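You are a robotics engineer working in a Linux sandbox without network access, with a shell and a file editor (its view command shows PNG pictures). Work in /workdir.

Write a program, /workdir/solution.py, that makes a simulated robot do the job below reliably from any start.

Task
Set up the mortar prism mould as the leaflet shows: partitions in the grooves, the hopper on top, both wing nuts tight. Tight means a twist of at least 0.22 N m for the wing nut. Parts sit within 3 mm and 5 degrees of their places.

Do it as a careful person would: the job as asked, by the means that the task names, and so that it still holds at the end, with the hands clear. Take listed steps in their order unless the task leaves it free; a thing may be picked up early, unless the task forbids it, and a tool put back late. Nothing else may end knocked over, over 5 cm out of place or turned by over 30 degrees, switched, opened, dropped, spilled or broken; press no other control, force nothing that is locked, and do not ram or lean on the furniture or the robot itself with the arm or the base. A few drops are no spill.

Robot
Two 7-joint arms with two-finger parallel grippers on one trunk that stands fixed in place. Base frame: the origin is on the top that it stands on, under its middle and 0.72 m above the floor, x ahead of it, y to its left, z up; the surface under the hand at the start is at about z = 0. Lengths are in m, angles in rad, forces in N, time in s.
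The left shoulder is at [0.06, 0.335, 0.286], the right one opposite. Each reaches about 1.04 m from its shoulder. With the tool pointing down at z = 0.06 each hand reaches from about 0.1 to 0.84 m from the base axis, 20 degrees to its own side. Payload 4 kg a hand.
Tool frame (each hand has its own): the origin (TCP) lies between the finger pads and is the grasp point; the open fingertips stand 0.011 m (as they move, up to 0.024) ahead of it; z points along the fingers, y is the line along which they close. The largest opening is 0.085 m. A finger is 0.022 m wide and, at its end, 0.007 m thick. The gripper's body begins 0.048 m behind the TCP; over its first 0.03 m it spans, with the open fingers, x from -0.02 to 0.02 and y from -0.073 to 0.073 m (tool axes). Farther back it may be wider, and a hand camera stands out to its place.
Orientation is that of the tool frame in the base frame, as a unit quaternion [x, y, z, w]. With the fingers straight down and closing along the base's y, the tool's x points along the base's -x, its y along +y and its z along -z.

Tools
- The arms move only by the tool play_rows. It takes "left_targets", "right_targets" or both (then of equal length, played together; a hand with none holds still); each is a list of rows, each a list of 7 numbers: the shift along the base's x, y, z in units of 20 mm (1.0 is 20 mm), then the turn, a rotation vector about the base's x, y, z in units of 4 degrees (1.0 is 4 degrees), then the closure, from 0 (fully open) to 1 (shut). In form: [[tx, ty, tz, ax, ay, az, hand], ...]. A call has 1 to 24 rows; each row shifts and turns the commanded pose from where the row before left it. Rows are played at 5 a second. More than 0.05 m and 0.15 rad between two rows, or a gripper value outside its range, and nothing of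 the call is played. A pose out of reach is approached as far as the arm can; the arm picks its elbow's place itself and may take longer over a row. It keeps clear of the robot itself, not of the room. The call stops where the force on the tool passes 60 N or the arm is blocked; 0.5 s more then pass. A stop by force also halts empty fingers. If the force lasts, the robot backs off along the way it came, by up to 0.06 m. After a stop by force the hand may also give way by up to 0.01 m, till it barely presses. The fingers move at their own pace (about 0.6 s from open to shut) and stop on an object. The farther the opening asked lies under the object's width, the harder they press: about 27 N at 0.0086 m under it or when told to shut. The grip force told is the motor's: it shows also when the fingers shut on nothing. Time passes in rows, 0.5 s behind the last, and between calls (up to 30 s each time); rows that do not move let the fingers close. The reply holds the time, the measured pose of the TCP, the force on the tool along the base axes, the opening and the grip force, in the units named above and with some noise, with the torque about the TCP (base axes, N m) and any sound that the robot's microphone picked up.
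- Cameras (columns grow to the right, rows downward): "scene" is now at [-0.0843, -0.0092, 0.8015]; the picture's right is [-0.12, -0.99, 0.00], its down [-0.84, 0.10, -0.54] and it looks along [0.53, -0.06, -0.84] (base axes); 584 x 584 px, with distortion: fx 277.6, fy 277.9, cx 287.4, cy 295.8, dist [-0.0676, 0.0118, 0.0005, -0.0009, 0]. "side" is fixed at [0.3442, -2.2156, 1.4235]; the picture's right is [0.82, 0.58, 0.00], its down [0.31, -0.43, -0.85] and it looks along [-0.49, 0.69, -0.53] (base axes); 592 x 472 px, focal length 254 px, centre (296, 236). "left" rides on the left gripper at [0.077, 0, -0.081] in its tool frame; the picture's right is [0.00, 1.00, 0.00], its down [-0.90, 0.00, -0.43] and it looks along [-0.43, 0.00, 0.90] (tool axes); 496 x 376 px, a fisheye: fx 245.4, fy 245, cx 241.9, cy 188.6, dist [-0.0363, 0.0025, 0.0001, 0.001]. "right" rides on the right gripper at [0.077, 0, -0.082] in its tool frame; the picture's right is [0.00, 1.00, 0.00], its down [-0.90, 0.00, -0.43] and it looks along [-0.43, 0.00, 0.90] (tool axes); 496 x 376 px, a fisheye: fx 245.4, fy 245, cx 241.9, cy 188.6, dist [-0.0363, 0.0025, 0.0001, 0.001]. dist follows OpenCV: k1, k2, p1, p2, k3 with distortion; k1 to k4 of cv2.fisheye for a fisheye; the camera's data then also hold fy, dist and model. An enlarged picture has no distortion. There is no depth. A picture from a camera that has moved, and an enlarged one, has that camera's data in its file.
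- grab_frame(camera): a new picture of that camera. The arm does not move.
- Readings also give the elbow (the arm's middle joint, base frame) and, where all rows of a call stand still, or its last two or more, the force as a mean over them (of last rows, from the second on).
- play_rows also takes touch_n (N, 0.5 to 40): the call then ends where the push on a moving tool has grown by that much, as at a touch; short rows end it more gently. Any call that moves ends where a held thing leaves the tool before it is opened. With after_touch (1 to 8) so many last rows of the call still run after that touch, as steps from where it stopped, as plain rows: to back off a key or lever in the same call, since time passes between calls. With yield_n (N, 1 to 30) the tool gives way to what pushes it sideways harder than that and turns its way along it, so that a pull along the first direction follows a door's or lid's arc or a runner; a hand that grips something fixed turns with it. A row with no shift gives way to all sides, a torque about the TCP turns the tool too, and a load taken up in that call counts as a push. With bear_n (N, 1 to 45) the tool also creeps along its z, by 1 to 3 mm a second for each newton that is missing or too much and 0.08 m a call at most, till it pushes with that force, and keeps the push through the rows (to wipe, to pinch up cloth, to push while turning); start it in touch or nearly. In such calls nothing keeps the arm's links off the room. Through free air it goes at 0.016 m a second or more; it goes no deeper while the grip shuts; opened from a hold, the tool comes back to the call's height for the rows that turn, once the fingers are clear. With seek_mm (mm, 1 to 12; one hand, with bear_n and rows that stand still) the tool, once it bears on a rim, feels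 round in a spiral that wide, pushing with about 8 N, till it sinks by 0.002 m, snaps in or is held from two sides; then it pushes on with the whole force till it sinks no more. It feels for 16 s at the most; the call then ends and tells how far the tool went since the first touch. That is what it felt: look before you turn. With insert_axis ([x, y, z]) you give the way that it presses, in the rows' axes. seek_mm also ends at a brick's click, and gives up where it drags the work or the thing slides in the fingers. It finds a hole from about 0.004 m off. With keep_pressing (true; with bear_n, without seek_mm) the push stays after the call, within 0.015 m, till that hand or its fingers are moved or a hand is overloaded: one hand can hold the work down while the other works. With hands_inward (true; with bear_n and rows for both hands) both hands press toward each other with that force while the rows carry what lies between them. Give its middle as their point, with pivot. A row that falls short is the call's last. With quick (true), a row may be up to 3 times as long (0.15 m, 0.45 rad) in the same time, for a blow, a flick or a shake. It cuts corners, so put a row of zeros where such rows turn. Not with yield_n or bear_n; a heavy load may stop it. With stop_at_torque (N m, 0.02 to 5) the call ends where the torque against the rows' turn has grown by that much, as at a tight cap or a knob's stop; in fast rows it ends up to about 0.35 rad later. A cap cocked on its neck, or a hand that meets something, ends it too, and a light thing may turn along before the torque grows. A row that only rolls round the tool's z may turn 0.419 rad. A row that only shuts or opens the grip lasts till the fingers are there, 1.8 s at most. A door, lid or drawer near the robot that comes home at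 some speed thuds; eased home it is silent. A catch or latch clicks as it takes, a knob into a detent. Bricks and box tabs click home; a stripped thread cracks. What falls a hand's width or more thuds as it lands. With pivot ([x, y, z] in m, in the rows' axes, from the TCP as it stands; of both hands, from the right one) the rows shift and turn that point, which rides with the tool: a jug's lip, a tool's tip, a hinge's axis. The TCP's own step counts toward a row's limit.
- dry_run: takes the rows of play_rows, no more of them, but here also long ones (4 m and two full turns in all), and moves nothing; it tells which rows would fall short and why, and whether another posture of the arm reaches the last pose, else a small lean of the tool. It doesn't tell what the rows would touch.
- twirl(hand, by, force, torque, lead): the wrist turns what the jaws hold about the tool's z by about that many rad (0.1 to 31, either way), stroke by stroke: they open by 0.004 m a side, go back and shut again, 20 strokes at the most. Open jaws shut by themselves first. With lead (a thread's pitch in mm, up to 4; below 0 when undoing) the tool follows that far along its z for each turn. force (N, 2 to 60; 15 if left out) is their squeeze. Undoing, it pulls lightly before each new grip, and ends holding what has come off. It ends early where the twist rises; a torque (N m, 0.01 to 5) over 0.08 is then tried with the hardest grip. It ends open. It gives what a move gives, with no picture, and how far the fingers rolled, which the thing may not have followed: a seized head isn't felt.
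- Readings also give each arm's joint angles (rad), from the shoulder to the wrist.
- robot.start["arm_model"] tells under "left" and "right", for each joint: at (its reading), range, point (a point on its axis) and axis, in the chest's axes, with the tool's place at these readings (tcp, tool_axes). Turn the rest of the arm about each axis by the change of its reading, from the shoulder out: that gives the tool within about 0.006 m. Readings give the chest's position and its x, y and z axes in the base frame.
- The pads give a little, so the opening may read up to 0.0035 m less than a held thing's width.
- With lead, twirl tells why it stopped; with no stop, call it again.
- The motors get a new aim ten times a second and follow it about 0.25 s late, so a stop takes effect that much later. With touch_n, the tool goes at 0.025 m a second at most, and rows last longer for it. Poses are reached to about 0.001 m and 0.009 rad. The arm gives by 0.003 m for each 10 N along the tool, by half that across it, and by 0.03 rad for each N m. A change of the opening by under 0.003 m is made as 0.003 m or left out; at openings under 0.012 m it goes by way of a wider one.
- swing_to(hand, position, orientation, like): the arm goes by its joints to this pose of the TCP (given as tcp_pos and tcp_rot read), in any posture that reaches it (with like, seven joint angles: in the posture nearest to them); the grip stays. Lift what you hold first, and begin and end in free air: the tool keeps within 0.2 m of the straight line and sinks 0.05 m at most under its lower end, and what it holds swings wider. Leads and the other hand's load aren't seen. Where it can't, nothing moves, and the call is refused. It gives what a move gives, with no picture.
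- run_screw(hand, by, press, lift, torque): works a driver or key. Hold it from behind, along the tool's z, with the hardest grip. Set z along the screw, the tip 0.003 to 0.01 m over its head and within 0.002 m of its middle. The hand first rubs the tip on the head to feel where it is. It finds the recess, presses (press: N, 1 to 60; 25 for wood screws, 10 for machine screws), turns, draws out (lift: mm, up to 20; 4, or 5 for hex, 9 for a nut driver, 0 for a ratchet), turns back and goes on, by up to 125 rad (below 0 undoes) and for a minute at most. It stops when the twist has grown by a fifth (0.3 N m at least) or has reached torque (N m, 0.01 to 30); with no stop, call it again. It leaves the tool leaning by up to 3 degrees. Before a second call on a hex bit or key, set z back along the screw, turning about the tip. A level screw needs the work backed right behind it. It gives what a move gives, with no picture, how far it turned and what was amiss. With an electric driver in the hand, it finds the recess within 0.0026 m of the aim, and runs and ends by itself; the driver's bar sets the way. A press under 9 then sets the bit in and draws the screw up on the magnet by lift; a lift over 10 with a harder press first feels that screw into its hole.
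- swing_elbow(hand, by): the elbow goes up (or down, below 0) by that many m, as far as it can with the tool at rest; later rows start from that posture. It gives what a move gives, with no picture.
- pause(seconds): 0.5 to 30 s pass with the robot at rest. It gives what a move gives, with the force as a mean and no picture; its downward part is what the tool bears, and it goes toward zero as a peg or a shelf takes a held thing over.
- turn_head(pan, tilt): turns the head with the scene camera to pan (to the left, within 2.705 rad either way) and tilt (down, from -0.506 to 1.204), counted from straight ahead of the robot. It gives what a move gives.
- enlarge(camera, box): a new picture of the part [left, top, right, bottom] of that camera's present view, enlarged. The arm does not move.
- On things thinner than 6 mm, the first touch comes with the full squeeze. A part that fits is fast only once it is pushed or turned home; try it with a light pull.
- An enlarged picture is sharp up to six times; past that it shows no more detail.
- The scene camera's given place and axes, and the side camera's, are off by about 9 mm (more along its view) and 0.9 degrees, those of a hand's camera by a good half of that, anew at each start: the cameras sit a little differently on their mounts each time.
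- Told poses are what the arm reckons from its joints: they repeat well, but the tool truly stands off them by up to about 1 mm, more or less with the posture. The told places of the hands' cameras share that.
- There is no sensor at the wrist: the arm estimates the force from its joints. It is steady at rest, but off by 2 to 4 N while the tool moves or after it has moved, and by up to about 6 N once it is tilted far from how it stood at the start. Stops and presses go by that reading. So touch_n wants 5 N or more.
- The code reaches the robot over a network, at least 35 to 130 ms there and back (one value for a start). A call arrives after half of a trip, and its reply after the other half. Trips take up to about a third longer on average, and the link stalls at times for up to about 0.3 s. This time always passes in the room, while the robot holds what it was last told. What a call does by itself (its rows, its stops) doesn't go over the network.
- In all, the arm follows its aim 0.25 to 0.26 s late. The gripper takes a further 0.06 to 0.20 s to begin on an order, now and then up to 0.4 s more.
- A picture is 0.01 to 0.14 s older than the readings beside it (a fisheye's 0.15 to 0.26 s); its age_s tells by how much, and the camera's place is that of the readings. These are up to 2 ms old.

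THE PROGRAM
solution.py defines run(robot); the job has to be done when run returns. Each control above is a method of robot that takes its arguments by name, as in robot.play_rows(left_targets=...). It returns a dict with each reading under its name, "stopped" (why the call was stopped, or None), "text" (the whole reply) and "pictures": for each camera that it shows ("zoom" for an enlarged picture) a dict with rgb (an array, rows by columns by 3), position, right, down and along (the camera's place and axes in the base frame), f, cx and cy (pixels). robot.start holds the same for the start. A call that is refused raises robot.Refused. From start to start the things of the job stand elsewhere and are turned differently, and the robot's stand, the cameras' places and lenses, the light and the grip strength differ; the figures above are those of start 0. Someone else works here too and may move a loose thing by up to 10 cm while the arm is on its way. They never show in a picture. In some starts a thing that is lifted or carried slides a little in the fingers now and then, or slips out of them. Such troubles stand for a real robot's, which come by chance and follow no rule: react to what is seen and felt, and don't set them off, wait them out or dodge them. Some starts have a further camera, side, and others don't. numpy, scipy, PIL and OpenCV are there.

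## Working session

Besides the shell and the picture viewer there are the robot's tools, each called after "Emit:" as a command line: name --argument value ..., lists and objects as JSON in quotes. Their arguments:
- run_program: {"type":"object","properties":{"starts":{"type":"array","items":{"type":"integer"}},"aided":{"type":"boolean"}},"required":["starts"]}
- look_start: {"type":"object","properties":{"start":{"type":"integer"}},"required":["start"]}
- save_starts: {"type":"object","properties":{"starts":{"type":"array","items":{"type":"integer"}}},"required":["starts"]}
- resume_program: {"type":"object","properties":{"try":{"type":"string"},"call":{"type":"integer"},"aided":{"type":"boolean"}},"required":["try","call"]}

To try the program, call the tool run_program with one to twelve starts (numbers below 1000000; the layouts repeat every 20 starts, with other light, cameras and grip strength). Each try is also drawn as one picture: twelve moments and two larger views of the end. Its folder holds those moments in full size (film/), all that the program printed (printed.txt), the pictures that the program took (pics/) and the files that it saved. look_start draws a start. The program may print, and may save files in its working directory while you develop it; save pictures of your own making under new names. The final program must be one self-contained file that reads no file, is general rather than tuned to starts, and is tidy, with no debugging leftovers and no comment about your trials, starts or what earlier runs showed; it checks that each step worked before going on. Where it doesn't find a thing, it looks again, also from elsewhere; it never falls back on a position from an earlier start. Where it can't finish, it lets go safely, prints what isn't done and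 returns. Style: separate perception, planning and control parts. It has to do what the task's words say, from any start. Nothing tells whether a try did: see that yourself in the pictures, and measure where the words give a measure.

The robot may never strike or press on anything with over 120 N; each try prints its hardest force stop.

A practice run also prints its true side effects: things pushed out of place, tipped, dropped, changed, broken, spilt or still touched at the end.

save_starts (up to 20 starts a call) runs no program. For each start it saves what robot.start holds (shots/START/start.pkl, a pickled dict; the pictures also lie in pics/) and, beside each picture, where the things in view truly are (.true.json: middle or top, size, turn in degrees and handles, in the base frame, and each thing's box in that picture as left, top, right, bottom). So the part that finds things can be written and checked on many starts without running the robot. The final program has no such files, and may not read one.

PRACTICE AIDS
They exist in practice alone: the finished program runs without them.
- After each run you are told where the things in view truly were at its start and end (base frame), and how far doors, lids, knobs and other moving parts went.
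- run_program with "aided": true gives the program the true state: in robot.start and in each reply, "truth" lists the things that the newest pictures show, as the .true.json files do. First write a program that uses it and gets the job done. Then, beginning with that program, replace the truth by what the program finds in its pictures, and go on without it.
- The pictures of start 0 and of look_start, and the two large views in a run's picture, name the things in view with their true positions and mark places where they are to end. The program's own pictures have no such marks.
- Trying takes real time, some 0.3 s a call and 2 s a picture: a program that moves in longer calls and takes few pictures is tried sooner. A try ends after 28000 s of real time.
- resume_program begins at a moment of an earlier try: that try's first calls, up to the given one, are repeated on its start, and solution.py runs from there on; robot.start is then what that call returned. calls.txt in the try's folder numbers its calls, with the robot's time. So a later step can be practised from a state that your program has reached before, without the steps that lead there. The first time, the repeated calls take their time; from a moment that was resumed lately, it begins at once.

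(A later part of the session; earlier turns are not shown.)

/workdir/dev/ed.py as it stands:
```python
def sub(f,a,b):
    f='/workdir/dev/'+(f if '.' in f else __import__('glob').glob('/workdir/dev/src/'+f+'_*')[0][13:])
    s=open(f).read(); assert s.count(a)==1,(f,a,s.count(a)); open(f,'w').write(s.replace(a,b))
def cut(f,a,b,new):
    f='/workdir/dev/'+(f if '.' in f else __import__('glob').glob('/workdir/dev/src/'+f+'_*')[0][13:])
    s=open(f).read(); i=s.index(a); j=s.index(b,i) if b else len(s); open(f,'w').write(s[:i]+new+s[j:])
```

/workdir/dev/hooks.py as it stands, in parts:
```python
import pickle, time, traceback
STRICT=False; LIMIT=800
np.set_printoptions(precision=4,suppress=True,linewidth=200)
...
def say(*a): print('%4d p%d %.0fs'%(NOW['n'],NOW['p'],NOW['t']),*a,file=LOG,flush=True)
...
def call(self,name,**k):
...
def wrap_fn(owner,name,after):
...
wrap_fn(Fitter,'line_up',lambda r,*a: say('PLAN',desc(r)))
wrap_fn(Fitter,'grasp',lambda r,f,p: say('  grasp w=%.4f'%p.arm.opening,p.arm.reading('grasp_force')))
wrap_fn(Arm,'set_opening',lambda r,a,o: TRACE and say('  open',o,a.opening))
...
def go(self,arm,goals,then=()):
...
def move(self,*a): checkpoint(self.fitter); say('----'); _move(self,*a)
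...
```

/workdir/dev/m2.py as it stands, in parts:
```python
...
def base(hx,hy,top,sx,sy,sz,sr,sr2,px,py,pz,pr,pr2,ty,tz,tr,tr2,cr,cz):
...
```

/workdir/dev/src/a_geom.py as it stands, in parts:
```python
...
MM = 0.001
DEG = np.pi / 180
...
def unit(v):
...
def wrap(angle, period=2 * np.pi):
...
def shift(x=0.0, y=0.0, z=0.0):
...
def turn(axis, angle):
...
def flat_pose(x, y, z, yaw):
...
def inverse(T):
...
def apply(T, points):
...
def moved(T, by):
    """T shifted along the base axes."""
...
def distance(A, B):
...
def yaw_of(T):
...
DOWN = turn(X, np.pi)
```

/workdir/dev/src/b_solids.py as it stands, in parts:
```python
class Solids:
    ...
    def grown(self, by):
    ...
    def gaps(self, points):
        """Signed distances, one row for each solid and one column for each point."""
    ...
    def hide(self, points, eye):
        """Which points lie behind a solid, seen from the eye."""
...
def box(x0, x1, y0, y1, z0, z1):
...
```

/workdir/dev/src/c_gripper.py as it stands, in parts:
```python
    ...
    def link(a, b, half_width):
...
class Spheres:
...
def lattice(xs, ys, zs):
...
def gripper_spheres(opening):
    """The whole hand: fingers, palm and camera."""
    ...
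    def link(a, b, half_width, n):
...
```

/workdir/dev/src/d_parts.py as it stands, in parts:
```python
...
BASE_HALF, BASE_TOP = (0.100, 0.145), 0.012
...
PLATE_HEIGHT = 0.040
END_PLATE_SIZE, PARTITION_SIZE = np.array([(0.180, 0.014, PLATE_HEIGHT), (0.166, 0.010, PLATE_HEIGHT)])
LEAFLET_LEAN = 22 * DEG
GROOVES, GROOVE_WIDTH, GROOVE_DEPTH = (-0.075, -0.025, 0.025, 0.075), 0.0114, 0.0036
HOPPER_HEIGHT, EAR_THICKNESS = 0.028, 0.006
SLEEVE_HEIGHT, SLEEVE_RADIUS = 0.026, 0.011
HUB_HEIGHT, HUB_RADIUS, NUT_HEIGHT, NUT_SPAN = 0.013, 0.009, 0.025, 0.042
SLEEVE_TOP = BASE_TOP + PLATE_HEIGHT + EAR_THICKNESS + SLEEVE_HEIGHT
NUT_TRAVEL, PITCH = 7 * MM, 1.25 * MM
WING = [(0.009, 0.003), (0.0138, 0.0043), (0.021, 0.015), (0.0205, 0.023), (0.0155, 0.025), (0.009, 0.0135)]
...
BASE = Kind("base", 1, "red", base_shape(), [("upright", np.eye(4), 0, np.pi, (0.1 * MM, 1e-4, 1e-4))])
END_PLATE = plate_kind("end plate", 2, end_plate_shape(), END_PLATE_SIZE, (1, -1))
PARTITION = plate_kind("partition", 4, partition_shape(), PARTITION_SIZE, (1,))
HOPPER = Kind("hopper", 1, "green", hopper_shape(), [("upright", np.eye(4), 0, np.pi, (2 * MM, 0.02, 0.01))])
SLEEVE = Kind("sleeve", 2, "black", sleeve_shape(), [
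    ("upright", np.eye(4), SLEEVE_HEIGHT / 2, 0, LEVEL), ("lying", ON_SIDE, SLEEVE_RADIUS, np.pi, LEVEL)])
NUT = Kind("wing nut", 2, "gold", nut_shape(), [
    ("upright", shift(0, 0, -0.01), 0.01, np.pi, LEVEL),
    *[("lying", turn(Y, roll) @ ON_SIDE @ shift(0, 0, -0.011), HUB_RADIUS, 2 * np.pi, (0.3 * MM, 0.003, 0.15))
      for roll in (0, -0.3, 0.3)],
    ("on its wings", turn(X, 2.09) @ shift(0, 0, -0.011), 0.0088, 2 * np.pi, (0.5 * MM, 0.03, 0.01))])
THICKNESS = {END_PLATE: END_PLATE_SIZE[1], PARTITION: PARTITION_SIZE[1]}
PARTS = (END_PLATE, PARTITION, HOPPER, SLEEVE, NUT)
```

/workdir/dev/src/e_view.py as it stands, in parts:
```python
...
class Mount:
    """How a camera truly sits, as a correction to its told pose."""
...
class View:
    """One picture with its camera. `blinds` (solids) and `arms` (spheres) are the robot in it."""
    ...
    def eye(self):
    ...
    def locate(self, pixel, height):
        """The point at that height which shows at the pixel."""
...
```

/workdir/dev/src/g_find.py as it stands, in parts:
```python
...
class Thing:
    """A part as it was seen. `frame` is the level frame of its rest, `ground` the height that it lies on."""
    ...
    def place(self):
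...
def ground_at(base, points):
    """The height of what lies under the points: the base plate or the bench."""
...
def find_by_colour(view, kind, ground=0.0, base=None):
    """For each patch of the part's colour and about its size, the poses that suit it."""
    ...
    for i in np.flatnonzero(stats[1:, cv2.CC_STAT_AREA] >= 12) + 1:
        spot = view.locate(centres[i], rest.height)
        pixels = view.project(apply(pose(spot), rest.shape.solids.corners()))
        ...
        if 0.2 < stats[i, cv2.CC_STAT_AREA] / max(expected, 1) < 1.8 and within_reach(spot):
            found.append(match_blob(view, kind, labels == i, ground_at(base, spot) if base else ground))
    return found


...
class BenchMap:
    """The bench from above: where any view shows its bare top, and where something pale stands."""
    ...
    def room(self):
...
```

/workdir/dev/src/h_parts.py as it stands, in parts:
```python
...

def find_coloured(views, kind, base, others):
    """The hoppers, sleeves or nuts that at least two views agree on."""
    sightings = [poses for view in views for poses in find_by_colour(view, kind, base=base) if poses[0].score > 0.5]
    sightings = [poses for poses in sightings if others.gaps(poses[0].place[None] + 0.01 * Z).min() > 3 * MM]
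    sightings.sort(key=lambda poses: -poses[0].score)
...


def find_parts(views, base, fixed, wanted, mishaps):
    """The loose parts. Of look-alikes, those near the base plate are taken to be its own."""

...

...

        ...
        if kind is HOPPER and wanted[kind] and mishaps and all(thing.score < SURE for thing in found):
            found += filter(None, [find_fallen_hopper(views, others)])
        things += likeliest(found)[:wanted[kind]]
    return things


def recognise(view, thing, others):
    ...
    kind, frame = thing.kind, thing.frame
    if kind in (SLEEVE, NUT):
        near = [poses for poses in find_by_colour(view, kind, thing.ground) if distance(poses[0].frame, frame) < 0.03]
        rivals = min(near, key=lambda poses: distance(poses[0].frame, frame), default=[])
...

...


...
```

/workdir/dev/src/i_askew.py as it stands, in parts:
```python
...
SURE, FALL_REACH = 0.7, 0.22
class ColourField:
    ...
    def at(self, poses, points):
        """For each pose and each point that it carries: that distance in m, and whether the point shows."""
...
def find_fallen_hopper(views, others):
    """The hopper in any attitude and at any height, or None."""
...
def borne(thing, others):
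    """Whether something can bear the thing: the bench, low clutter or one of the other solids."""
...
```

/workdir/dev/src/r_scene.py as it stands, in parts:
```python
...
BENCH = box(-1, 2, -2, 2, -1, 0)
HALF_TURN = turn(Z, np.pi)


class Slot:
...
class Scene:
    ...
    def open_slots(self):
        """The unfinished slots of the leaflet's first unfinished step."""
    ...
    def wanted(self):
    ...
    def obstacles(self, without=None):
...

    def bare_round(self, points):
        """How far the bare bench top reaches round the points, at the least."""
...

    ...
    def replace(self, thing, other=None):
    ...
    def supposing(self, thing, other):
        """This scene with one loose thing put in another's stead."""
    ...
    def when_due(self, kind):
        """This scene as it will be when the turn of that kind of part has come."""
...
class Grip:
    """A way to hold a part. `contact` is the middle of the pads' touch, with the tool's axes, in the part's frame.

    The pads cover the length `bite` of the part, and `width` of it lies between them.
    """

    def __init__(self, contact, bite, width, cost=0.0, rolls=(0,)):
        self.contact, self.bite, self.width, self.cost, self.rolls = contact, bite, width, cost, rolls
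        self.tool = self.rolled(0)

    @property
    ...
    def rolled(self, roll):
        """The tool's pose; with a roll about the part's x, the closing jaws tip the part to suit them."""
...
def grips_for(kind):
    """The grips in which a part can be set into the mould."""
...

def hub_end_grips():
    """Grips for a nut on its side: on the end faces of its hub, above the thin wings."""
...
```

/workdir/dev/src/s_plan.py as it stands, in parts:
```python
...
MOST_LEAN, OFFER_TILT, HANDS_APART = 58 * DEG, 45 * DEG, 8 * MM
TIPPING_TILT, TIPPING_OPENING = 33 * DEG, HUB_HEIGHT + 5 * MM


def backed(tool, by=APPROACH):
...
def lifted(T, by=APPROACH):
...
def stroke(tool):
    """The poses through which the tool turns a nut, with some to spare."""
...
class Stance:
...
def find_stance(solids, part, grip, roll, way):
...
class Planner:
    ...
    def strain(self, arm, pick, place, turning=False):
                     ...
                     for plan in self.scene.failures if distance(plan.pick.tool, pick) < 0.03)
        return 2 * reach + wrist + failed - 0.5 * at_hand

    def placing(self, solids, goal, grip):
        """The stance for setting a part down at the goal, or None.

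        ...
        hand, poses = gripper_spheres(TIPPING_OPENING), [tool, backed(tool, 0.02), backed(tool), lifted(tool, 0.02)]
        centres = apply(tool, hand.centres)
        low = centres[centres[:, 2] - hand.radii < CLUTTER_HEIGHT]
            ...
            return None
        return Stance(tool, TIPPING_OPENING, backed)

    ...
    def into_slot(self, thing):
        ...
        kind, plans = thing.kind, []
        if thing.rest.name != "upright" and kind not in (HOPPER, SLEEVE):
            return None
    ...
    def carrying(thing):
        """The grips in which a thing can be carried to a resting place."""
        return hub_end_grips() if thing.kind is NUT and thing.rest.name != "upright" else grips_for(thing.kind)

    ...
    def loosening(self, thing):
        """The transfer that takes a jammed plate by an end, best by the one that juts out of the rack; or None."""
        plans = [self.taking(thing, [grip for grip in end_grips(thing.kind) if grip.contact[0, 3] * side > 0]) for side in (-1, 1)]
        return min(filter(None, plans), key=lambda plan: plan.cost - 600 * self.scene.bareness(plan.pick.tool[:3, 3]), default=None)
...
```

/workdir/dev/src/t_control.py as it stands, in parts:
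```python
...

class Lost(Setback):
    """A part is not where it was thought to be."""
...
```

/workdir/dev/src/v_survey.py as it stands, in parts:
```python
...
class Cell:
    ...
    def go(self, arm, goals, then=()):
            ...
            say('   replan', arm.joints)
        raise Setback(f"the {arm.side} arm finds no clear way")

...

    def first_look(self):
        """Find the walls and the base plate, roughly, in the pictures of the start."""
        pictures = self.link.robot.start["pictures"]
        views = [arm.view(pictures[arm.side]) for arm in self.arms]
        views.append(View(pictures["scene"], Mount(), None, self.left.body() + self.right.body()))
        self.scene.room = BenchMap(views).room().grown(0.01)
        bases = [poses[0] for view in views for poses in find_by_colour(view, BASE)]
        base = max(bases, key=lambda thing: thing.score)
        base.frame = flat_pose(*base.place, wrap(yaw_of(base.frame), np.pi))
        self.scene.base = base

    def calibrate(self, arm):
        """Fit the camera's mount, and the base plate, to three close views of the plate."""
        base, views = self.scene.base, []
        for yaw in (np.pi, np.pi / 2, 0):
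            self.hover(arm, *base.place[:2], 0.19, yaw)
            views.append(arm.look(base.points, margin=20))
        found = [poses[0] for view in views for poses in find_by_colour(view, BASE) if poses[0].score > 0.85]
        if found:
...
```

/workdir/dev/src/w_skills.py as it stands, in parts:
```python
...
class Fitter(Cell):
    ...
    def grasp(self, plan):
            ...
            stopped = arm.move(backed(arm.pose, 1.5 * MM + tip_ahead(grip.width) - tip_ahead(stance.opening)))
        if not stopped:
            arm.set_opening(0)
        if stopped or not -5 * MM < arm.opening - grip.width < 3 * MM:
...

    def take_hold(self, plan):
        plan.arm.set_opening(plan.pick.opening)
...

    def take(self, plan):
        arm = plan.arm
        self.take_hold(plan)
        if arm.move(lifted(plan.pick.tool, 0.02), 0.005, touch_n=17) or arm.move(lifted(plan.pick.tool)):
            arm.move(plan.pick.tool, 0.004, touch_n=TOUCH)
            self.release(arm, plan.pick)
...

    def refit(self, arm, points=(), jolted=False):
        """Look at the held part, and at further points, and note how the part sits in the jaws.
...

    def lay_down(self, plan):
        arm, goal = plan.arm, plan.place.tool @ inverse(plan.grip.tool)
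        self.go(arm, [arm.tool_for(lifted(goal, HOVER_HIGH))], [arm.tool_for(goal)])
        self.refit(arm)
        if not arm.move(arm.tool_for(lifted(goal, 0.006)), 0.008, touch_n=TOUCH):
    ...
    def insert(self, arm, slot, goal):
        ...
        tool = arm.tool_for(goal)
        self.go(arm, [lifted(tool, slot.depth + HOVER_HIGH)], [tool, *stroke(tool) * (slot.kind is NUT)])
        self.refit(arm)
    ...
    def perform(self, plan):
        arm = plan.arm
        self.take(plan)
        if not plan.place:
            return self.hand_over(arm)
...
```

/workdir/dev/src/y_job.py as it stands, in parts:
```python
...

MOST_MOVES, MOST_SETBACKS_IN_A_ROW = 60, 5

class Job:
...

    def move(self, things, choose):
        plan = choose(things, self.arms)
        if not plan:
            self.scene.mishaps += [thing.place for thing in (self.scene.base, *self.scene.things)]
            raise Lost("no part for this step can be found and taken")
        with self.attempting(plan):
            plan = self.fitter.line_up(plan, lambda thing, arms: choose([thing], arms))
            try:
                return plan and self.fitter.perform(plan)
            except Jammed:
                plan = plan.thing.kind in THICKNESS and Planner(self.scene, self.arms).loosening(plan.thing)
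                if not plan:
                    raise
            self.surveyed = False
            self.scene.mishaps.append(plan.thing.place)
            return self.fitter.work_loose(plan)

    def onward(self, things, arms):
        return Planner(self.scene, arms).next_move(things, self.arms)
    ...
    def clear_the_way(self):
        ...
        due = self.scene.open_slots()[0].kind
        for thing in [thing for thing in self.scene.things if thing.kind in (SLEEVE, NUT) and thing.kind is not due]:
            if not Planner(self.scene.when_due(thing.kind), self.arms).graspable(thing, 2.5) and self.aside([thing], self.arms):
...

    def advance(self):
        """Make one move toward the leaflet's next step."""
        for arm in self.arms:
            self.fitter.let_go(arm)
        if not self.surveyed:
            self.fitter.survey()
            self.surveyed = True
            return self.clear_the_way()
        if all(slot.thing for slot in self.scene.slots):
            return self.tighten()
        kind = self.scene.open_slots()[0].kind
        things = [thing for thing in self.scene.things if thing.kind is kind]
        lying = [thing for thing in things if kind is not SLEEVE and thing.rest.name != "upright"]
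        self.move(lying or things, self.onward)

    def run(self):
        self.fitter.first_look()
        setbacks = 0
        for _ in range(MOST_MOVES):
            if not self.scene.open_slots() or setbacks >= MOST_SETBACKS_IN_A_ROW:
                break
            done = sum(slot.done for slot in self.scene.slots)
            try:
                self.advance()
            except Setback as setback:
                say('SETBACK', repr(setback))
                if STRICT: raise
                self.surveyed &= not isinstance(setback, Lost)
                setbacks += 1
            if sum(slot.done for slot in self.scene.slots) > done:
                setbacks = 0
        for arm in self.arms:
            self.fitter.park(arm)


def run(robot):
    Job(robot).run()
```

Emit:
run_program --starts '[0,11,4]' --aided true

```text
start 0: the program ran to its end; ended at 1484 s after 462 calls; force stops 0; side effects: none; picture: runs/053_start0/film.png
truly, at the start (base frame, m): partition plate middle [0.338, 0.318, 0.025], turned 0.0 degrees; partition plate middle [0.421, 0.373, 0.02], turned -10.0 degrees; partition plate middle [0.338, 0.23, 0.025], turned 0.0 degrees; partition plate middle [0.338, 0.186, 0.025], turned 0.0 degrees; grooved end plate middle [0.404, 0.274, 0.026], turned 91.0 degrees; grooved end plate middle [0.338, 0.098, 0.025], turned -90.0 degrees; filling hopper middle [0.473, -0.386, 0.014], turned -14.0 degrees; clamp sleeve middle [0.455, -0.232, 0.013], turned 68.0 degrees; clamp sleeve middle [0.456, -0.111, 0.013], turned 67.0 degrees; wing nut middle [0.477, -0.035, 0.009], turned 162.0 degrees; wing nut middle [0.502, -0.119, 0.009], turned 96.0 degrees; leaflet middle [0.64, -0.04, 0.133], turned -87.0 degrees
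truly, at the end (base frame, m): partition plate middle [0.338, 0.318, 0.025], turned 0.0 degrees; partition plate middle [0.421, 0.373, 0.02], turned -10.0 degrees; partition plate middle [0.338, 0.225, 0.025], turned 0.0 degrees; partition plate middle [0.338, 0.186, 0.025], turned 0.0 degrees; grooved end plate middle [0.334, -0.005, 0.032], turned 90.0 degrees; grooved end plate middle [0.334, -0.179, 0.032], turned -90.0 degrees; filling hopper middle [0.473, -0.386, 0.014], turned -14.0 degrees; clamp sleeve middle [0.455, -0.232, 0.013], turned 68.0 degrees; clamp sleeve middle [0.456, -0.111, 0.013], turned 67.0 degrees; wing nut middle [0.477, -0.035, 0.009], turned 162.0 degrees; wing nut middle [0.502, -0.119, 0.009], turned 96.0 degrees; leaflet middle [0.64, -0.04, 0.133], turned -87.0 degrees; steel roller middle [0.295, -0.555, 0.021], turned -90.0 degrees; steel roller middle [0.451, -0.555, 0.021], turned -90.0 degrees

start 11: the program ran to its end; ended at 1008 s after 389 calls; force stops 0; side effects: none; picture: runs/053_start11/film.png
truly, at the start (base frame, m): partition plate middle [0.301, 0.565, 0.02], turned -180.0 degrees; partition plate middle [0.351, 0.623, 0.02], turned 12.0 degrees; partition plate middle [0.483, 0.447, 0.02], turned -120.0 degrees; partition plate middle [0.338, 0.386, 0.025], turned 0.0 degrees; grooved end plate middle [0.242, 0.43, 0.026], turned -90.0 degrees; grooved end plate middle [0.338, 0.298, 0.025], turned -90.0 degrees; filling hopper middle [0.258, -0.172, 0.014], turned -14.0 degrees; clamp sleeve middle [0.477, 0.19, 0.013], turned 85.0 degrees; clamp sleeve middle [0.188, 0.203, 0.013], turned 81.0 degrees; wing nut middle [0.473, 0.074, 0.009], turned -176.0 degrees; wing nut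 middle [0.462, 0.139, 0.009], turned -33.0 degrees; leaflet middle [0.643, 0.093, 0.133], turned -89.0 degrees
truly, at the end (base frame, m): partition plate middle [0.301, 0.565, 0.02], turned -180.0 degrees; partition plate middle [0.351, 0.623, 0.02], turned 12.0 degrees; partition plate middle [0.483, 0.447, 0.02], turned -120.0 degrees; partition plate middle [0.338, 0.386, 0.025], turned 0.0 degrees; grooved end plate middle [0.332, 0.021, 0.032], turned -90.0 degrees; grooved end plate middle [0.332, 0.195, 0.032], turned 90.0 degrees; filling hopper middle [0.258, -0.172, 0.014], turned -14.0 degrees; clamp sleeve middle [0.477, 0.19, 0.013], turned 85.0 degrees; clamp sleeve middle [0.188, 0.203, 0.013], turned 81.0 degrees; wing nut middle [0.473, 0.074, 0.009], turned -176.0 degrees; wing nut middle [0.462, 0.139, 0.009], turned -33.0 degrees; leaflet middle [0.643, 0.093, 0.133], turned -89.0 degrees

start 4: the program ran to its end; ended at 1024 s after 406 calls; force stops 0; side effects: none; picture: runs/053_start4/film.png
truly, at the start (base frame, m): partition plate middle [0.354, 0.401, 0.02], turned -30.0 degrees; partition plate middle [0.337, 0.308, 0.025], turned 11.0 degrees; partition plate middle [0.49, 0.143, 0.02], turned -68.0 degrees; partition plate middle [0.338, 0.186, 0.025], turned 0.0 degrees; grooved end plate middle [0.338, 0.142, 0.025], turned -90.0 degrees; grooved end plate middle [0.338, 0.098, 0.025], turned -90.0 degrees; filling hopper middle [0.319, -0.387, 0.014], turned 16.0 degrees; clamp sleeve middle [0.505, -0.231, 0.013], turned -78.0 degrees; clamp sleeve middle [0.452, -0.077, 0.013], turned 144.0 degrees; wing nut middle [0.459, 0.002, 0.009], turned -42.0 degrees; wing nut middle [0.447, -0.146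, 0.009], turned 93.0 degrees; leaflet middle [0.647, -0.042, 0.133], turned -90.0 degrees
truly, at the end (base frame, m): partition plate middle [0.354, 0.401, 0.02], turned -30.0 degrees; partition plate middle [0.34, 0.293, 0.019], turned 11.0 degrees; partition plate middle [0.49, 0.143, 0.02], turned -68.0 degrees; partition plate middle [0.338, 0.186, 0.025], turned 0.0 degrees; grooved end plate middle [0.338, 0.142, 0.025], turned -90.0 degrees; grooved end plate middle [0.338, 0.098, 0.025], turned -90.0 degrees; filling hopper middle [0.319, -0.387, 0.014], turned 16.0 degrees; clamp sleeve middle [0.505, -0.231, 0.013], turned -78.0 degrees; clamp sleeve middle [0.452, -0.077, 0.013], turned 144.0 degrees; wing nut middle [0.459, 0.002, 0.009], turned -42.0 degrees; wing nut middle [0.447, -0.146, 0.009], turned 93.0 degrees; steel roller middle [0.295, -0.555, 0.021], turned -90.0 degrees; steel roller middle [0.295, -0.617, 0.021], turned -90.0 degrees; steel roller middle [0.451, -0.555, 0.021], turned -90.0 degrees; steel roller middle [0.451, -0.617, 0.021], turned -90.0 degrees; steel roller middle [0.295, -0.679, 0.021], turned -90.0 degrees
```

```bash
cd /workdir/dev; for s in 0 11 4; do echo == $s; grep -E 'PLAN|SETB|TRUE| see |grasp|  pull|  !' ../runs/053_start$s/log.txt | awk '/  pull/{n++; if(n%7!=1) next} {print}' | cut -c1-150 | tr -s ' '; done
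```

```text
== 0
 67 p21 99s see end plate upright (0.4032 0.2748 0.0259) -180 s0.96 was [ 1.8 -0.6 2.1 -0.8 -0.1 -0.3]
 67 p21 99s PLAN left slot pitch35 roll0 bite20 open30 c2.5
 72 p21 107s grasp w=0.0140 26.8
 84 p21 126s grasp w=0.0140 26.8
 85 p21 127s pull 0.0 [ 2.8 -1.3 -3. ] 1.1 15.5
 97 p21 261s pull 4.9 [ 3.2 -1.5 -14. ] 1.1 15.5
 109 p21 445s pull 13.0 [ -0.7 -1.5 -15.4] 1.1 15.5
 120 p21 627s pull 19.3 [ -1.7 -0.7 -14.4] 1.1 15.5
 184 p37 750s TRUE grooved end plate [0.402, 0.274, 0.033] 91.0 5 ('upright', array([-1., -2., 1.]))
 188 p38 783s see end plate askew (0.4010 0.2741 0.0326) -180 s0.90 was [-0.3 -2.4 -1.4 -8.7 4.5 -0.2]
 192 p39 790s see end plate askew (0.4016 0.2744 0.0318) -180 s0.97 was [-0.5 -0.2 -0.8 -1. -0.3 -0.2]
 192 p39 790s PLAN left -> end plate upright (0.3322 -0.0911 0.0320) -90 s1.00 pitch0 roll-0 bite20 open30 c1.8
 197 p39 798s grasp w=0.0140 26.3
 209 p39 817s grasp w=0.0140 26.8
 218 p39 899s pull 2.5 [ 4.8 -1.1 -13.3] 0.4 15.5
 229 p39 1032s pull 16.5 [ 1.1 -0.7 -3.8] 0.4 15.5
 300 p55 1163s TRUE partition plate [0.338, 0.225, 0.025] 0.0 19 ('upright', array([-2., -4., 1.]))
 300 p55 1163s TRUE grooved end plate [0.407, 0.261, 0.02] 0.0 91 ('askew', array([-0., -1., -0.]))
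 304 p56 1197s see end plate askew (0.4061 0.2614 0.0203) -176 s0.99 was [ 0.6 -1.4 0.3 0.1 0.1 -0.3]
 304 p56 1197s PLAN left edges pitch0 roll-1 bite12 open45 c3.0
 312 p56 1208s SETBACK Lost('the jaws did not close on the end plate as planned')
 370 p72 1323s TRUE partition plate [0.338, 0.225, 0.025] 0.0 19 ('upright', array([-0., -4., -3.]))
 370 p72 1323s TRUE grooved end plate [0.406, 0.277, 0.02] 0.0 91 ('askew', array([-0., -0., -0.]))
 376 p73 1362s see end plate askew (0.4056 0.2764 0.0193) -175 s0.97 was [ 0.1 0.6 -0.5 4.5 -2. 0.6]
 376 p73 1362s PLAN left edges pitch0 roll1 bite12 open45 c3.4
 381 p73 1370s grasp w=0.0400 27.0
 396 p74 1402s grasp w=0.0140 27.2
 417 p77 1435s see end plate upright (0.3318 -0.0909 0.0318) -178 s1.00 was [ 0.4 -0.2 -0.2 0.4 -0.1 -0. ]
 417 p77 1435s PLAN right slot pitch35 roll0 bite20 open30 c2.4
 422 p77 1442s grasp w=0.0140 27.3
 441 p81 1460s see end plate upright (0.3378 0.0978 0.0250) 0 s0.99 was [-0.3 -1.7 2.7 1.4 0.1 1.2]
 441 p81 1460s PLAN right slot pitch-35 roll-0 bite20 open30 c2.5
 446 p81 1468s grasp w=0.0140 26.6
== 11
 73 p21 122s see end plate upright (0.2429 0.4299 0.0257) 0 s0.95 was [ 1.4 -0.7 3.1 0.2 -0.1 0.1]
 73 p21 122s PLAN left slot pitch-35 roll-0 bite20 open30 c2.3
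 78 p21 130s grasp w=0.0139 39.8
 89 p21 144s grasp w=0.0139 39.8
 90 p21 144s pull 0.1 [-0.4 3.3 -3.4] -0.4 23.1
 99 p21 201s pull 7.5 [ 3. 1.9 -14.5] -0.4 23.1
 112 p21 360s pull 19.6 [ 4.9 1.9 -11.8] -0.4 23.1
 168 p37 449s TRUE grooved end plate [0.244, 0.43, 0.035] -90.0 7 ('askew', array([-1., -2., 2.]))
 172 p38 482s see end plate askew (0.2448 0.4299 0.0354) 0 s0.96 was [ 1.8 1.6 -1.8 -0.2 -1.1 0. ]
 172 p38 482s PLAN left -> end plate upright (0.3335 0.1067 0.0320) 0 s1.00 pitch-12 roll0 bite20 open30 c1.3
 177 p38 490s grasp w=0.0139 39.8
 187 p38 503s grasp w=0.0139 39.6
 195 p38 559s pull 6.2 [ 3.3 4. -11.9] 1.3 23.0
 206 p38 667s pull 15.9 [ 5.2 5.9 -13.2] 1.3 23.0
 275 p54 806s TRUE grooved end plate [0.244, 0.429, 0.03] -90.0 6 ('askew', array([-0., -3., 1.]))
 282 p55 851s see end plate askew (0.2441 0.4261 0.0304) -180 s0.92 was [-0.5 -0.1 -0.1 0.4 0.1 0.3]
 282 p55 851s PLAN left -> end plate upright (0.3335 0.1067 0.0320) -90 s1.00 pitch-25 roll-7 bite20 open30 c2.0
 287 p55 860s grasp w=0.0139 40.0
 309 p58 896s see end plate upright (0.3333 0.1088 0.0319) -90 s0.99 was [-2.1 -0.2 -0.1 -0.4 0. -0.5]
 309 p58 896s PLAN right slot pitch-35 roll-0 bite20 open30 c3.1
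 314 p58 903s grasp w=0.0139 39.4
 339 p62 938s see end plate upright (0.3386 0.2977 0.0247) 0 s0.99 was [ 0.7 1. 1.8 2.2 -0. -0.1]
 339 p62 938s PLAN left -> end plate upright (0.3335 0.1067 0.0320) 0 s1.00 pitch-12 roll-0 bite20 open30 c1.3
 344 p62 946s grasp w=0.0139 40.2
 365 p65 976s see end plate upright (0.3323 0.1081 0.0322) -0 s1.00 was [-1.2 1.4 0.2 -0.3 0.1 -0.3]
 365 p65 976s PLAN right slot pitch-35 roll0 bite20 open30 c3.6
 370 p65 983s grasp w=0.0139 39.5
== 4
 76 p21 177s see partition upright (0.3355 0.3090 0.0233) -169 s0.78 was [ 1.4 -0.2 -0.7 0.8 -0. 0.6]
 76 p21 177s PLAN left -> partition upright (0.1810 0.0870 0.0195) -79 s1.00 pitch0 roll-1 bite20 open26 c0.7
 83 p21 190s grasp w=0.0100 26.9
 93 p21 202s grasp w=0.0100 26.6
 94 p21 203s pull 0.0 [ 2.9 -1.5 -6.5] -1.0 15.4
 107 p21 362s pull 8.2 [ 1.5 -1.6 -11.8] -1.0 15.4
 173 p37 483s TRUE partition plate [0.34, 0.293, 0.019] 11.0 90 ('askew', array([ 1., 1., -0.]))
 173 p37 483s SETBACK Lost('no part for this step can be found and taken')
 235 p53 641s TRUE partition plate [0.34, 0.293, 0.019] 11.0 90 ('askew', array([1., 1., 0.]))
 235 p53 641s SETBACK Lost('no part for this step can be found and taken')
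 291 p69 784s TRUE partition plate [0.34, 0.293, 0.019] 11.0 90 ('askew', array([-1., 1., -0.]))
 291 p69 784s SETBACK Lost('no part for this step can be found and taken')
 340 p85 878s TRUE partition plate [0.34, 0.293, 0.019] 11.0 90 ('askew', array([ 0., 2., -0.]))
 340 p85 878s SETBACK Lost('no part for this step can be found and taken')
 406 p101 1024s TRUE partition plate [0.34, 0.293, 0.019] 11.0 90 ('askew', array([ 1., 1., -1.]))
 406 p101 1024s SETBACK Lost('no part for this step can be found and taken')
```

```bash
cd /workdir/dev; export OMP_NUM_THREADS=1; cat > /tmp/x.py <<'E'
from ed import *
cut('w','    def take(self, plan):','    def refit(','''    def lift_out(self, arm, stance, thing):
        if arm.move(lifted(stance.tool, 0.02), 0.005, touch_n=17) or arm.move(lifted(stance.tool)):
            arm.move(stance.tool, 0.004, touch_n=TOUCH)
            self.release(arm, stance)
            self.scene.replace(None, thing)
            raise Jammed(f"the {thing.kind.name} does not come free")

    @staticmethod
    def draw_up(arm):
        """Raise the end of a jammed plate by a long, steady pull, no harder than the pads can hold."""
        start, idle, most = arm.pose, arm.force, PAD_FRICTION * arm.reading("grasp_force")
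        for _ in range(80):
            load = arm.force - idle
            if most + load[2] > 0:
                arm.move(moved(arm.pose, (*GIVE * load[:2], np.clip((most + load[2]) / 3, 1.2, 4) * MM)))
            if idle[2] - arm.force[2] > 0.6 * most:
                arm.order("pause", seconds=20)
            say('   pull',round(distance(start,arm.pose)*1e3,1),arm.force-idle,round(most,1))
            if distance(start, arm.pose) > 0.04:
                return

    def work_loose(self, plan):
        """Free a plate that is jammed in its rack. The jaws stay round it on their way to its middle, lest it topple."""
        arm, grip, thing = plan.arm, plan.grip, plan.thing
        self.park(arm.other)
        self.take_hold(plan)
        self.draw_up(arm)
        arm.move(lifted(arm.pose, -0.07), 0.004, touch_n=TOUCH)
        middle = Grip(shift(-grip.contact[0, 3]) @ grip.contact, grip.bite, grip.width)
        tool = flat_pose(*thing.place[:2], RACK_HEIGHT + 0.016, yaw_of(plan.pick.tool @ inverse(grip.tool))) @ middle.tool
        arm.held = None
        arm.set_opening(grip.width + 6 * MM)
        arm.move(tool, 0.005, touch_n=TOUCH)
        self.close_on(arm, thing, middle, Stance(tool, plan.pick.opening, backed))
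        self.lift_out(arm, Stance(arm.pose, plan.pick.opening, backed), thing)
        self.refit(arm, jolted=True)

''')
cut('w','        if not stopped:\n            arm.set_opening(0)','    def take_hold(','''        self.close_on(arm, plan.thing, grip, stance, stopped)

    def close_on(self, arm, thing, grip, stance, blocked=False):
        if not blocked:
            arm.set_opening(0)
        if blocked or not -5 * MM < arm.opening - grip.width < 3 * MM:
            self.release(arm, stance)
            raise Lost(f"the jaws did not close on the {thing.kind.name} as planned")
        arm.held = Held(thing.kind, grip, inverse(grip.tool))
        self.scene.replace(thing)

''')
sub('w','''        self.take(plan)
''','''        self.take_hold(plan)
        self.lift_out(arm, plan.pick, plan.thing)
''')
sub('d','LEAFLET_LEAN = 22 * DEG\n','LEAFLET_LEAN, RACK_HEIGHT = 22 * DEG, 0.015\n')
cut('y','    def move(self, things, choose):','    def onward(','''    def move(self, things, choose):
        plan = choose(things, self.arms)
        if not plan:
            self.scene.mishaps += [thing.place for thing in (self.scene.base, *self.scene.things)]
            raise Lost("no part for this step can be found and taken")
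        with self.attempting(plan):
            plan = self.fitter.line_up(plan, lambda thing, arms: choose([thing], arms))
            try:
                if plan:
                    self.fitter.perform(plan)
            except Jammed:
                plan = Planner(self.scene, self.arms).loosening(plan.thing)
                if not plan:
                    raise
                self.fitter.work_loose(plan)

''')
sub('s','''        plans = [self.taking(thing, [grip for''','''        if thing.kind not in THICKNESS or thing.place[2] > PLATE_HEIGHT + RACK_HEIGHT:
            return None
        plans = [self.taking(thing, [grip for''')
sub('hooks.py',"wrap_fn(Fitter,'grasp',lambda r,f,p: say('  grasp w=%.4f'%p.arm.opening,p.arm.reading('grasp_force')))","wrap_fn(Fitter,'close_on',lambda r,f,a,*p: say('  grasp w=%.4f'%a.opening,a.reading('grasp_force')))")
E
python3 - < /tmp/x.py
cat > t13.py <<'E'
from t7 import *
for s in map(int,sys.argv[1:]):
    sc,arms=cell(s); rng=np.random.default_rng(s)
    for kind in (SLEEVE,NUT):
        sc=sc.when_due(kind); sc.things=[t for t in sc.things if t.kind is not kind]; res=[]
        while len(res)<14:
            p=apply(sc.base.frame,(rng.uniform(-.17,.24),rng.uniform(-.27,.27),0)); g=ground_at(sc.base,p)
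            rest=kind.rests[rng.choice([0,1,1,1] if kind is SLEEVE else [0,1,2,4])]
            t=Thing(kind,rest,flat_pose(*p[:2],g+rest.height,rng.uniform(-3.14,3.14)),1,g)
            if sc.obstacles().gaps(t.points+(0,0,.001)).min()<.0003: continue
            q=apply(inverse(sc.base.frame),p)
            t0=time.time(); pl=Planner(sc.supposing(None,t),arms).next_move([t],arms)
            res.append('(%d,%d %s %s %.0fs)'%(q[0]*1e3,q[1]*1e3,rest.name[:2],'NONE' if not pl else 'st' if pl.result else 'ok',time.time()-t0))
        print(s,kind.name,' '.join(res),flush=True)
E
timeout 550 python3 t13.py 2 > /tmp/a.txt & timeout 550 python3 t13.py 9; wait; cat /tmp/a.txt
```

```text
9 sleeve (123,224 ly NONE 1s) (206,-255 ly NONE 1s) (-143,-266 ly NONE 1s) (-47,130 ly NONE 2s) (150,263 up ok 0s) (208,-221 ly NONE 1s) (-144,-201 ly NONE 1s) (150,-227 up ok 0s) (-38,-167 ly NONE 1s) (73,-125 ly NONE 1s) (105,162 up ok 0s) (126,-229 up ok 0s) (150,21 up ok 0s) (-163,-66 ly NONE 1s)
9 wing nut (-118,218 ly st 1s) (98,-8 ly NONE 0s) (-153,152 ly st 0s) (-34,125 up NONE 0s) (-163,-164 on NONE 1s) (61,116 ly st 0s) (31,257 on st 1s) (79,173 ly st 1s) (-106,-198 up ok 0s) (162,-13 ly st 1s) (61,-237 up ok 0s) (14,216 up ok 0s) (-114,-42 ly st 2s) (-1,240 on st 1s)
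2 sleeve (76,123 ly NONE 2s) (-147,-121 up ok 1s) (-9,-168 ly NONE 1s) (39,211 ly NONE 1s) (-126,-213 ly NONE 2s) (108,188 up ok 1s) (9,211 ly NONE 1s) (170,-1 up ok 0s) (-154,109 ly NONE 1s) (172,-62 ly NONE 1s) (72,143 ly ok 1s) (-99,-172 ly NONE 1s) (-123,-259 ly NONE 1s) (36,236 ly NONE 1s)
2 wing nut (-48,230 ly st 3s) (-164,-109 ly st 21s) (-124,-238 up ok 0s) (-109,-156 on NONE 0s) (81,-115 ly st 3s) (145,-235 up ok 0s) (155,-241 on st 0s) (81,-223 up ok 0s) (167,25 ly st 0s) (-151,206 ly st 5s) (-126,-268 up ok 39s) (-85,-130 on NONE 0s) (165,-206 up ok 0s) (115,-223 ly st 0s)
```

```bash
cd /workdir/dev; export OMP_NUM_THREADS=1; cat > /tmp/x.py <<'E'
from ed import *
cut('r','def hub_end_grips():',None,'''def tipping_grips(kind):
    """Grips for a small part on its side: on the rims of its end faces or, for a sleeve, across its barrel."""
    length, radius, middle = (HUB_HEIGHT, HUB_RADIUS, HUB_HEIGHT / 2) if kind is NUT else (SLEEVE_HEIGHT, SLEEVE_RADIUS, 0)
    axis, grips = shift(0, 0, middle) @ turn(X, np.pi / 2), []
    bite, rolls = 4 * MM, np.array([0, -8, 8, -16, 16]) * DEG
    for pitch in (0, -10, 10, -25, 25):
        contact = axis @ turn(Y, pitch * DEG) @ shift(0, 0, bite / 2 - radius)
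        grips += [Grip(contact @ side, bite, length, abs(pitch) / 20 + (kind is SLEEVE), rolls) for side in (np.eye(4), HALF_TURN)]
    for lean in (12, 0, 22) * (kind is SLEEVE):
        contact = shift(0, 0, 0.003) @ turn(Y, (90 - lean) * DEG) @ DOWN @ shift(0, 0, -0.001)
        grips += [Grip(contact @ side, 0.010, 2 * radius, abs(lean - 12) / 30, rolls) for side in (np.eye(4), HALF_TURN)]
    for grip in grips:
        out = -grip.tool[:3, 2]
        level = unit(out * (1, 1, 0))
        rim = pose((middle - length / 2) * Z - radius * level)
        grip.tipped = rim @ turn(np.cross(level, Z), TIPPING_TILT - np.arcsin(out[2])) @ inverse(rim)
    return grips
''')
sub('r','''        self.tool = self.rolled(0)
''','''        self.tool, self.tipped = self.rolled(0), None
''')
sub('r','''    The pads cover the length `bite` of the part, and `width` of it lies between them.
''','''    The pads cover the length `bite` of the part, and `width` of it lies between them. Where the hand cannot
    set the part down upright, `tipped` stands it on its rim, so near upright that it rights itself when let go.
''')
sub('r','HALF_TURN = turn(Z, np.pi)\n','HALF_TURN = turn(Z, np.pi)\nTIPPING_TILT = 33 * DEG\n')
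sub('s','TIPPING_TILT, TIPPING_OPENING = 33 * DEG, HUB_HEIGHT + 5 * MM\n','')
cut('s','''        """The stance for setting a part down at the goal, or None.''','        centres = apply(tool, hand.centres)','''        """The stance for setting a part down at the goal, or None."""
        if grip.tipped is None:
            return find_stance(solids, goal, grip, 0, lifted)
        tool, opening = goal @ grip.tipped @ grip.tool, grip.width + (5 * MM if grip.across else 0.012)
        hand, poses = gripper_spheres(opening), [tool, backed(tool, 0.02), backed(tool), lifted(tool, 0.02)]
''')
sub('s','return Stance(tool, TIPPING_OPENING, backed)','return Stance(tool, opening, backed)')
sub('s','''return hub_end_grips() if thing.kind is NUT and thing.rest.name != "upright" else grips_for(thing.kind)''','''return (tipping_grips if thing.kind in SMALL_PARTS and thing.rest.name != "upright" else grips_for)(thing.kind)''')
sub('s','''and kind not in (HOPPER, SLEEVE):''','''and kind is not HOPPER:''')
sub('s','return 2 * reach + wrist + failed - 0.5 * at_hand','return 2 * reach + distance(pick, place) + wrist + failed - 0.5 * at_hand')
sub('d','PARTS = (END_PLATE, PARTITION, HOPPER, SLEEVE, NUT)','PARTS, SMALL_PARTS = (END_PLATE, PARTITION, HOPPER, SLEEVE, NUT), (SLEEVE, NUT)')
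sub('r','''    def bare_round(self, points):''','''    def way_round(self, start, end):
        """Places to pass between two others, so that a small part is not carried over the mould's open cells."""
        cells = box(-0.1, 0.1, -0.105, 0.105, -1, 1).at(self.base.frame)
        corners = apply(self.base.frame, lattice([-0.125, 0.125], [-0.135, 0.135], [0]))
        ways = [np.array([start, *via, end]) * (1, 1, 0) for count in range(3) for via in itertools.permutations(corners, count)]
        ways = [way for way in ways if not any(cells.hide(b[None], a)[0] for a, b in zip(way, way[1:]))]
        return min(ways, key=lambda way: np.linalg.norm(np.diff(way, axis=0), axis=1).sum(), default=[])[1:-1]

    def bare_round(self, points):''')
sub('t','''class Lost(Setback):''','''class Blocked(Setback):
    """An arm finds no clear way."""


class Lost(Setback):''')
sub('v','raise Setback(f"the {arm.side} arm finds no clear way")','raise Blocked(f"the {arm.side} arm finds no clear way")')
sub('w','''    def lay_down(self, plan):
        arm, goal = plan.arm, plan.place.tool @ inverse(plan.grip.tool)
        self.go(arm, [arm.tool_for(lifted(goal, HOVER_HIGH))], [arm.tool_for(goal)])
''','''    def carry(self, arm, part, then):
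        """Bring the held part to that pose."""
        if arm.held.kind in SMALL_PARTS and self.scene.steps[0][0].thing:
            for place in self.scene.way_round(arm.part[:3, 3], part[:3, 3]):
                with contextlib.suppress(Blocked):
                    self.go(arm, [arm.tool_for(pose(place + height * Z, part[:3, :3])) for height in (0.1, 0.14)])
        self.go(arm, [arm.tool_for(part)], then)

    def lay_down(self, plan):
        arm, goal = plan.arm, plan.place.tool @ inverse(plan.grip.tool)
        self.carry(arm, lifted(goal, HOVER_HIGH), [arm.tool_for(goal)])
''')
sub('w','self.go(arm, [lifted(tool, slot.depth + HOVER_HIGH)], [tool, *stroke(tool) * (slot.kind is NUT)])','self.carry(arm, lifted(goal, slot.depth + HOVER_HIGH), [tool, *stroke(tool) * (slot.kind is NUT)])')
# perception of small parts on top of things
sub('h','''def find_coloured(views, kind, base, others):
    """The hoppers, sleeves or nuts that at least two views agree on."""
    sightings = [poses for view in views for poses in find_by_colour(view, kind, base=base) if poses[0].score > 0.5]
''','''def find_coloured(views, kind, base, others, ground=None):
    """The hoppers, sleeves or nuts that at least two views agree on; on the bench or base plate, or at a given height."""
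    sightings = [poses for view in views for poses in find_by_colour(view, kind, ground, base) if poses[0].score > 0.5]
''')
sub('g','ground_at(base, spot) if base else ground))','ground_at(base, spot) if ground is None else ground))')
sub('g','spot = view.locate(centres[i], rest.height)','spot = view.locate(centres[i], rest.height + (ground or 0))')
sub('h','''            found += filter(None, [find_fallen_hopper(views, others)])
''','''            found += filter(None, [find_fallen_hopper(views, others)])
        if kind in SMALL_PARTS and mishaps and sum(thing.score > SURE for thing in found) < wanted[kind]:
            found = apart(found + [thing for ground in LEDGES for thing in find_coloured(views, kind, base, others, ground)
                                   if borne(thing, others)])
''')
sub('h','''def find_parts(views,''','''def apart(things):
    """The things without those that are poorer sightings of another."""
    return [thing for thing in things
            if not any(other.score > thing.score and distance(other.frame, thing.frame) < 0.018 for other in things)]


def find_parts(views,''')
sub('d','NUT_TRAVEL, PITCH =','LEDGES = 0.005, BASE_TOP + PLATE_HEIGHT + EAR_THICKNESS, BASE_TOP + PLATE_HEIGHT + HOPPER_HEIGHT\nNUT_TRAVEL, PITCH =')
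sub('h','    if kind in (SLEEVE, NUT):\n        near','    if kind in SMALL_PARTS:\n        near')
sub('h','    if kind in (SLEEVE, NUT):\n        return dist','    if kind in SMALL_PARTS:\n        return dist')
cut('v','    def first_look(self):','    def calibrate(','''    def first_look(self):
        """Find the walls and the base plate, roughly, in the pictures of the start; failing that, with the head turned."""
        pictures = self.link.robot.start["pictures"]
        views, robot = [arm.view(pictures[arm.side]) for arm in self.arms], self.left.body() + self.right.body()
        for pan in (None, 0.3, -0.4, 0.7):
            if pan:
                self.link.call("turn_head", pan=pan, tilt=1.0)
                pictures = self.link.call("grab_frame", camera="scene")["pictures"]
            views.append(View(pictures["scene"], Mount(), None, robot))
            bases = [poses[0] for view in views for poses in find_by_colour(view, BASE)]
            if bases:
                base = max(bases, key=lambda thing: thing.score)
                base.frame = flat_pose(*base.place, wrap(yaw_of(base.frame), np.pi))
                self.scene.room, self.scene.base = BenchMap(views).room().grown(0.01), base
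                return
        raise Setback("the base plate is not found")

''')
cut('y','    def advance(self):',None,'''    def advance(self):
        """Make one move toward the leaflet's next step."""
        if not self.scene.base:
            return self.fitter.first_look()
        for arm in self.arms:
            if arm.held:
                self.scene.mishaps.append(arm.pose[:3, 3])
                return self.fitter.let_go(arm)
        if not self.surveyed:
            self.fitter.survey()
            self.surveyed = True
            return self.clear_the_way()
        if all(slot.thing for slot in self.scene.slots):
            return self.tighten()
        kind = self.scene.open_slots()[0].kind
        things = [thing for thing in self.scene.things if thing.kind is kind]
        lying = [thing for thing in things if thing.rest.name != "upright"]
        return self.move(lying or things, self.onward)

    def work(self):
        setbacks = 0
        for _ in range(MOST_MOVES):
            done = sum(slot.done for slot in self.scene.slots)
            try:
                self.advance()
            except Setback as setback:
                say('SETBACK', repr(setback))
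                print(f"Setback: {setback}.")
                self.surveyed &= not isinstance(setback, Lost)
                setbacks += 1
            if sum(slot.done for slot in self.scene.slots) > done:
                setbacks = 0
            if not self.scene.open_slots() or setbacks >= MOST_SETBACKS_IN_A_ROW:
                return

    def withdraw(self):
        for step, arm in itertools.product((self.fitter.let_go, self.fitter.park), self.arms) if self.scene.base else ():
            with contextlib.suppress(Setback):
                step(arm)

    def report(self):
        missing = [f"{slot.kind.name} not {'tight' if slot.thing else 'in place'}" for slot in self.scene.slots if not slot.done]
        print(f"Not done: {', '.join(missing)}." if missing else "The mould is set up and both wing nuts are tight.")


def run(robot):
    job = Job(robot)
    job.work()
    job.withdraw()
    job.report()
''')
sub('y','thing.kind in (SLEEVE, NUT) and thing.kind is not due','thing.kind in SMALL_PARTS and thing.kind is not due')
sub('y','MOST_MOVES, MOST_SETBACKS_IN_A_ROW = 60, 5','MOST_MOVES, MOST_SETBACKS_IN_A_ROW = 90, 7')
sub('hooks.py','LIMIT=800','LIMIT=1900')
E
python3 - < /tmp/x.py
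timeout 550 python3 t13.py 2 > /tmp/a.txt & timeout 550 python3 t13.py 9; wait; cat /tmp/a.txt
```

```text
9 sleeve (123,224 ly st 1s) (206,-255 ly st 1s) (-143,-266 ly st 1s) (-47,130 ly st 3s) (150,263 up ok 0s) (208,-221 ly st 1s) (-144,-201 ly st 1s) (150,-227 up ok 1s) (-38,-167 ly st 2s) (73,-125 ly st 2s) (105,162 up ok 0s) (126,-229 up ok 1s) (150,21 up ok 1s) (-163,-66 ly st 2s)
9 wing nut (-118,218 ly st 1s) (98,-8 ly NONE 0s) (-153,152 ly st 1s) (-34,125 up NONE 0s) (-163,-164 on st 11s) (61,116 ly st 1s) (31,257 on st 4s) (79,173 ly st 2s) (-106,-198 up ok 0s) (162,-13 ly st 1s) (61,-237 up ok 0s) (14,216 up ok 0s) (-114,-42 ly st 3s) (-1,240 on st 2s)
2 sleeve (76,123 ly st 1s) (-147,-121 up ok 1s) (-9,-168 ly st 3s) (39,211 ly st 3s) (-126,-213 ly st 4s) (108,188 up ok 1s) (9,211 ly st 4s) (170,-1 up ok 1s) (-154,109 ly st 3s) (172,-62 ly st 1s) (72,143 ly st 1s) (-99,-172 ly st 3s) (-123,-259 ly st 3s) (36,236 ly st 3s)
2 wing nut (-48,230 ly st 5s) (-164,-109 ly st 30s) (-124,-238 up ok 1s) (-109,-156 on st 20s) (81,-115 ly st 5s) (145,-235 up ok 0s) (155,-241 on st 0s) (81,-223 up ok 0s) (167,25 ly st 1s) (-151,206 ly st 8s) (-126,-268 up ok 56s) (-85,-130 on st 24s) (165,-206 up ok 0s) (115,-223 ly st 1s)
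```

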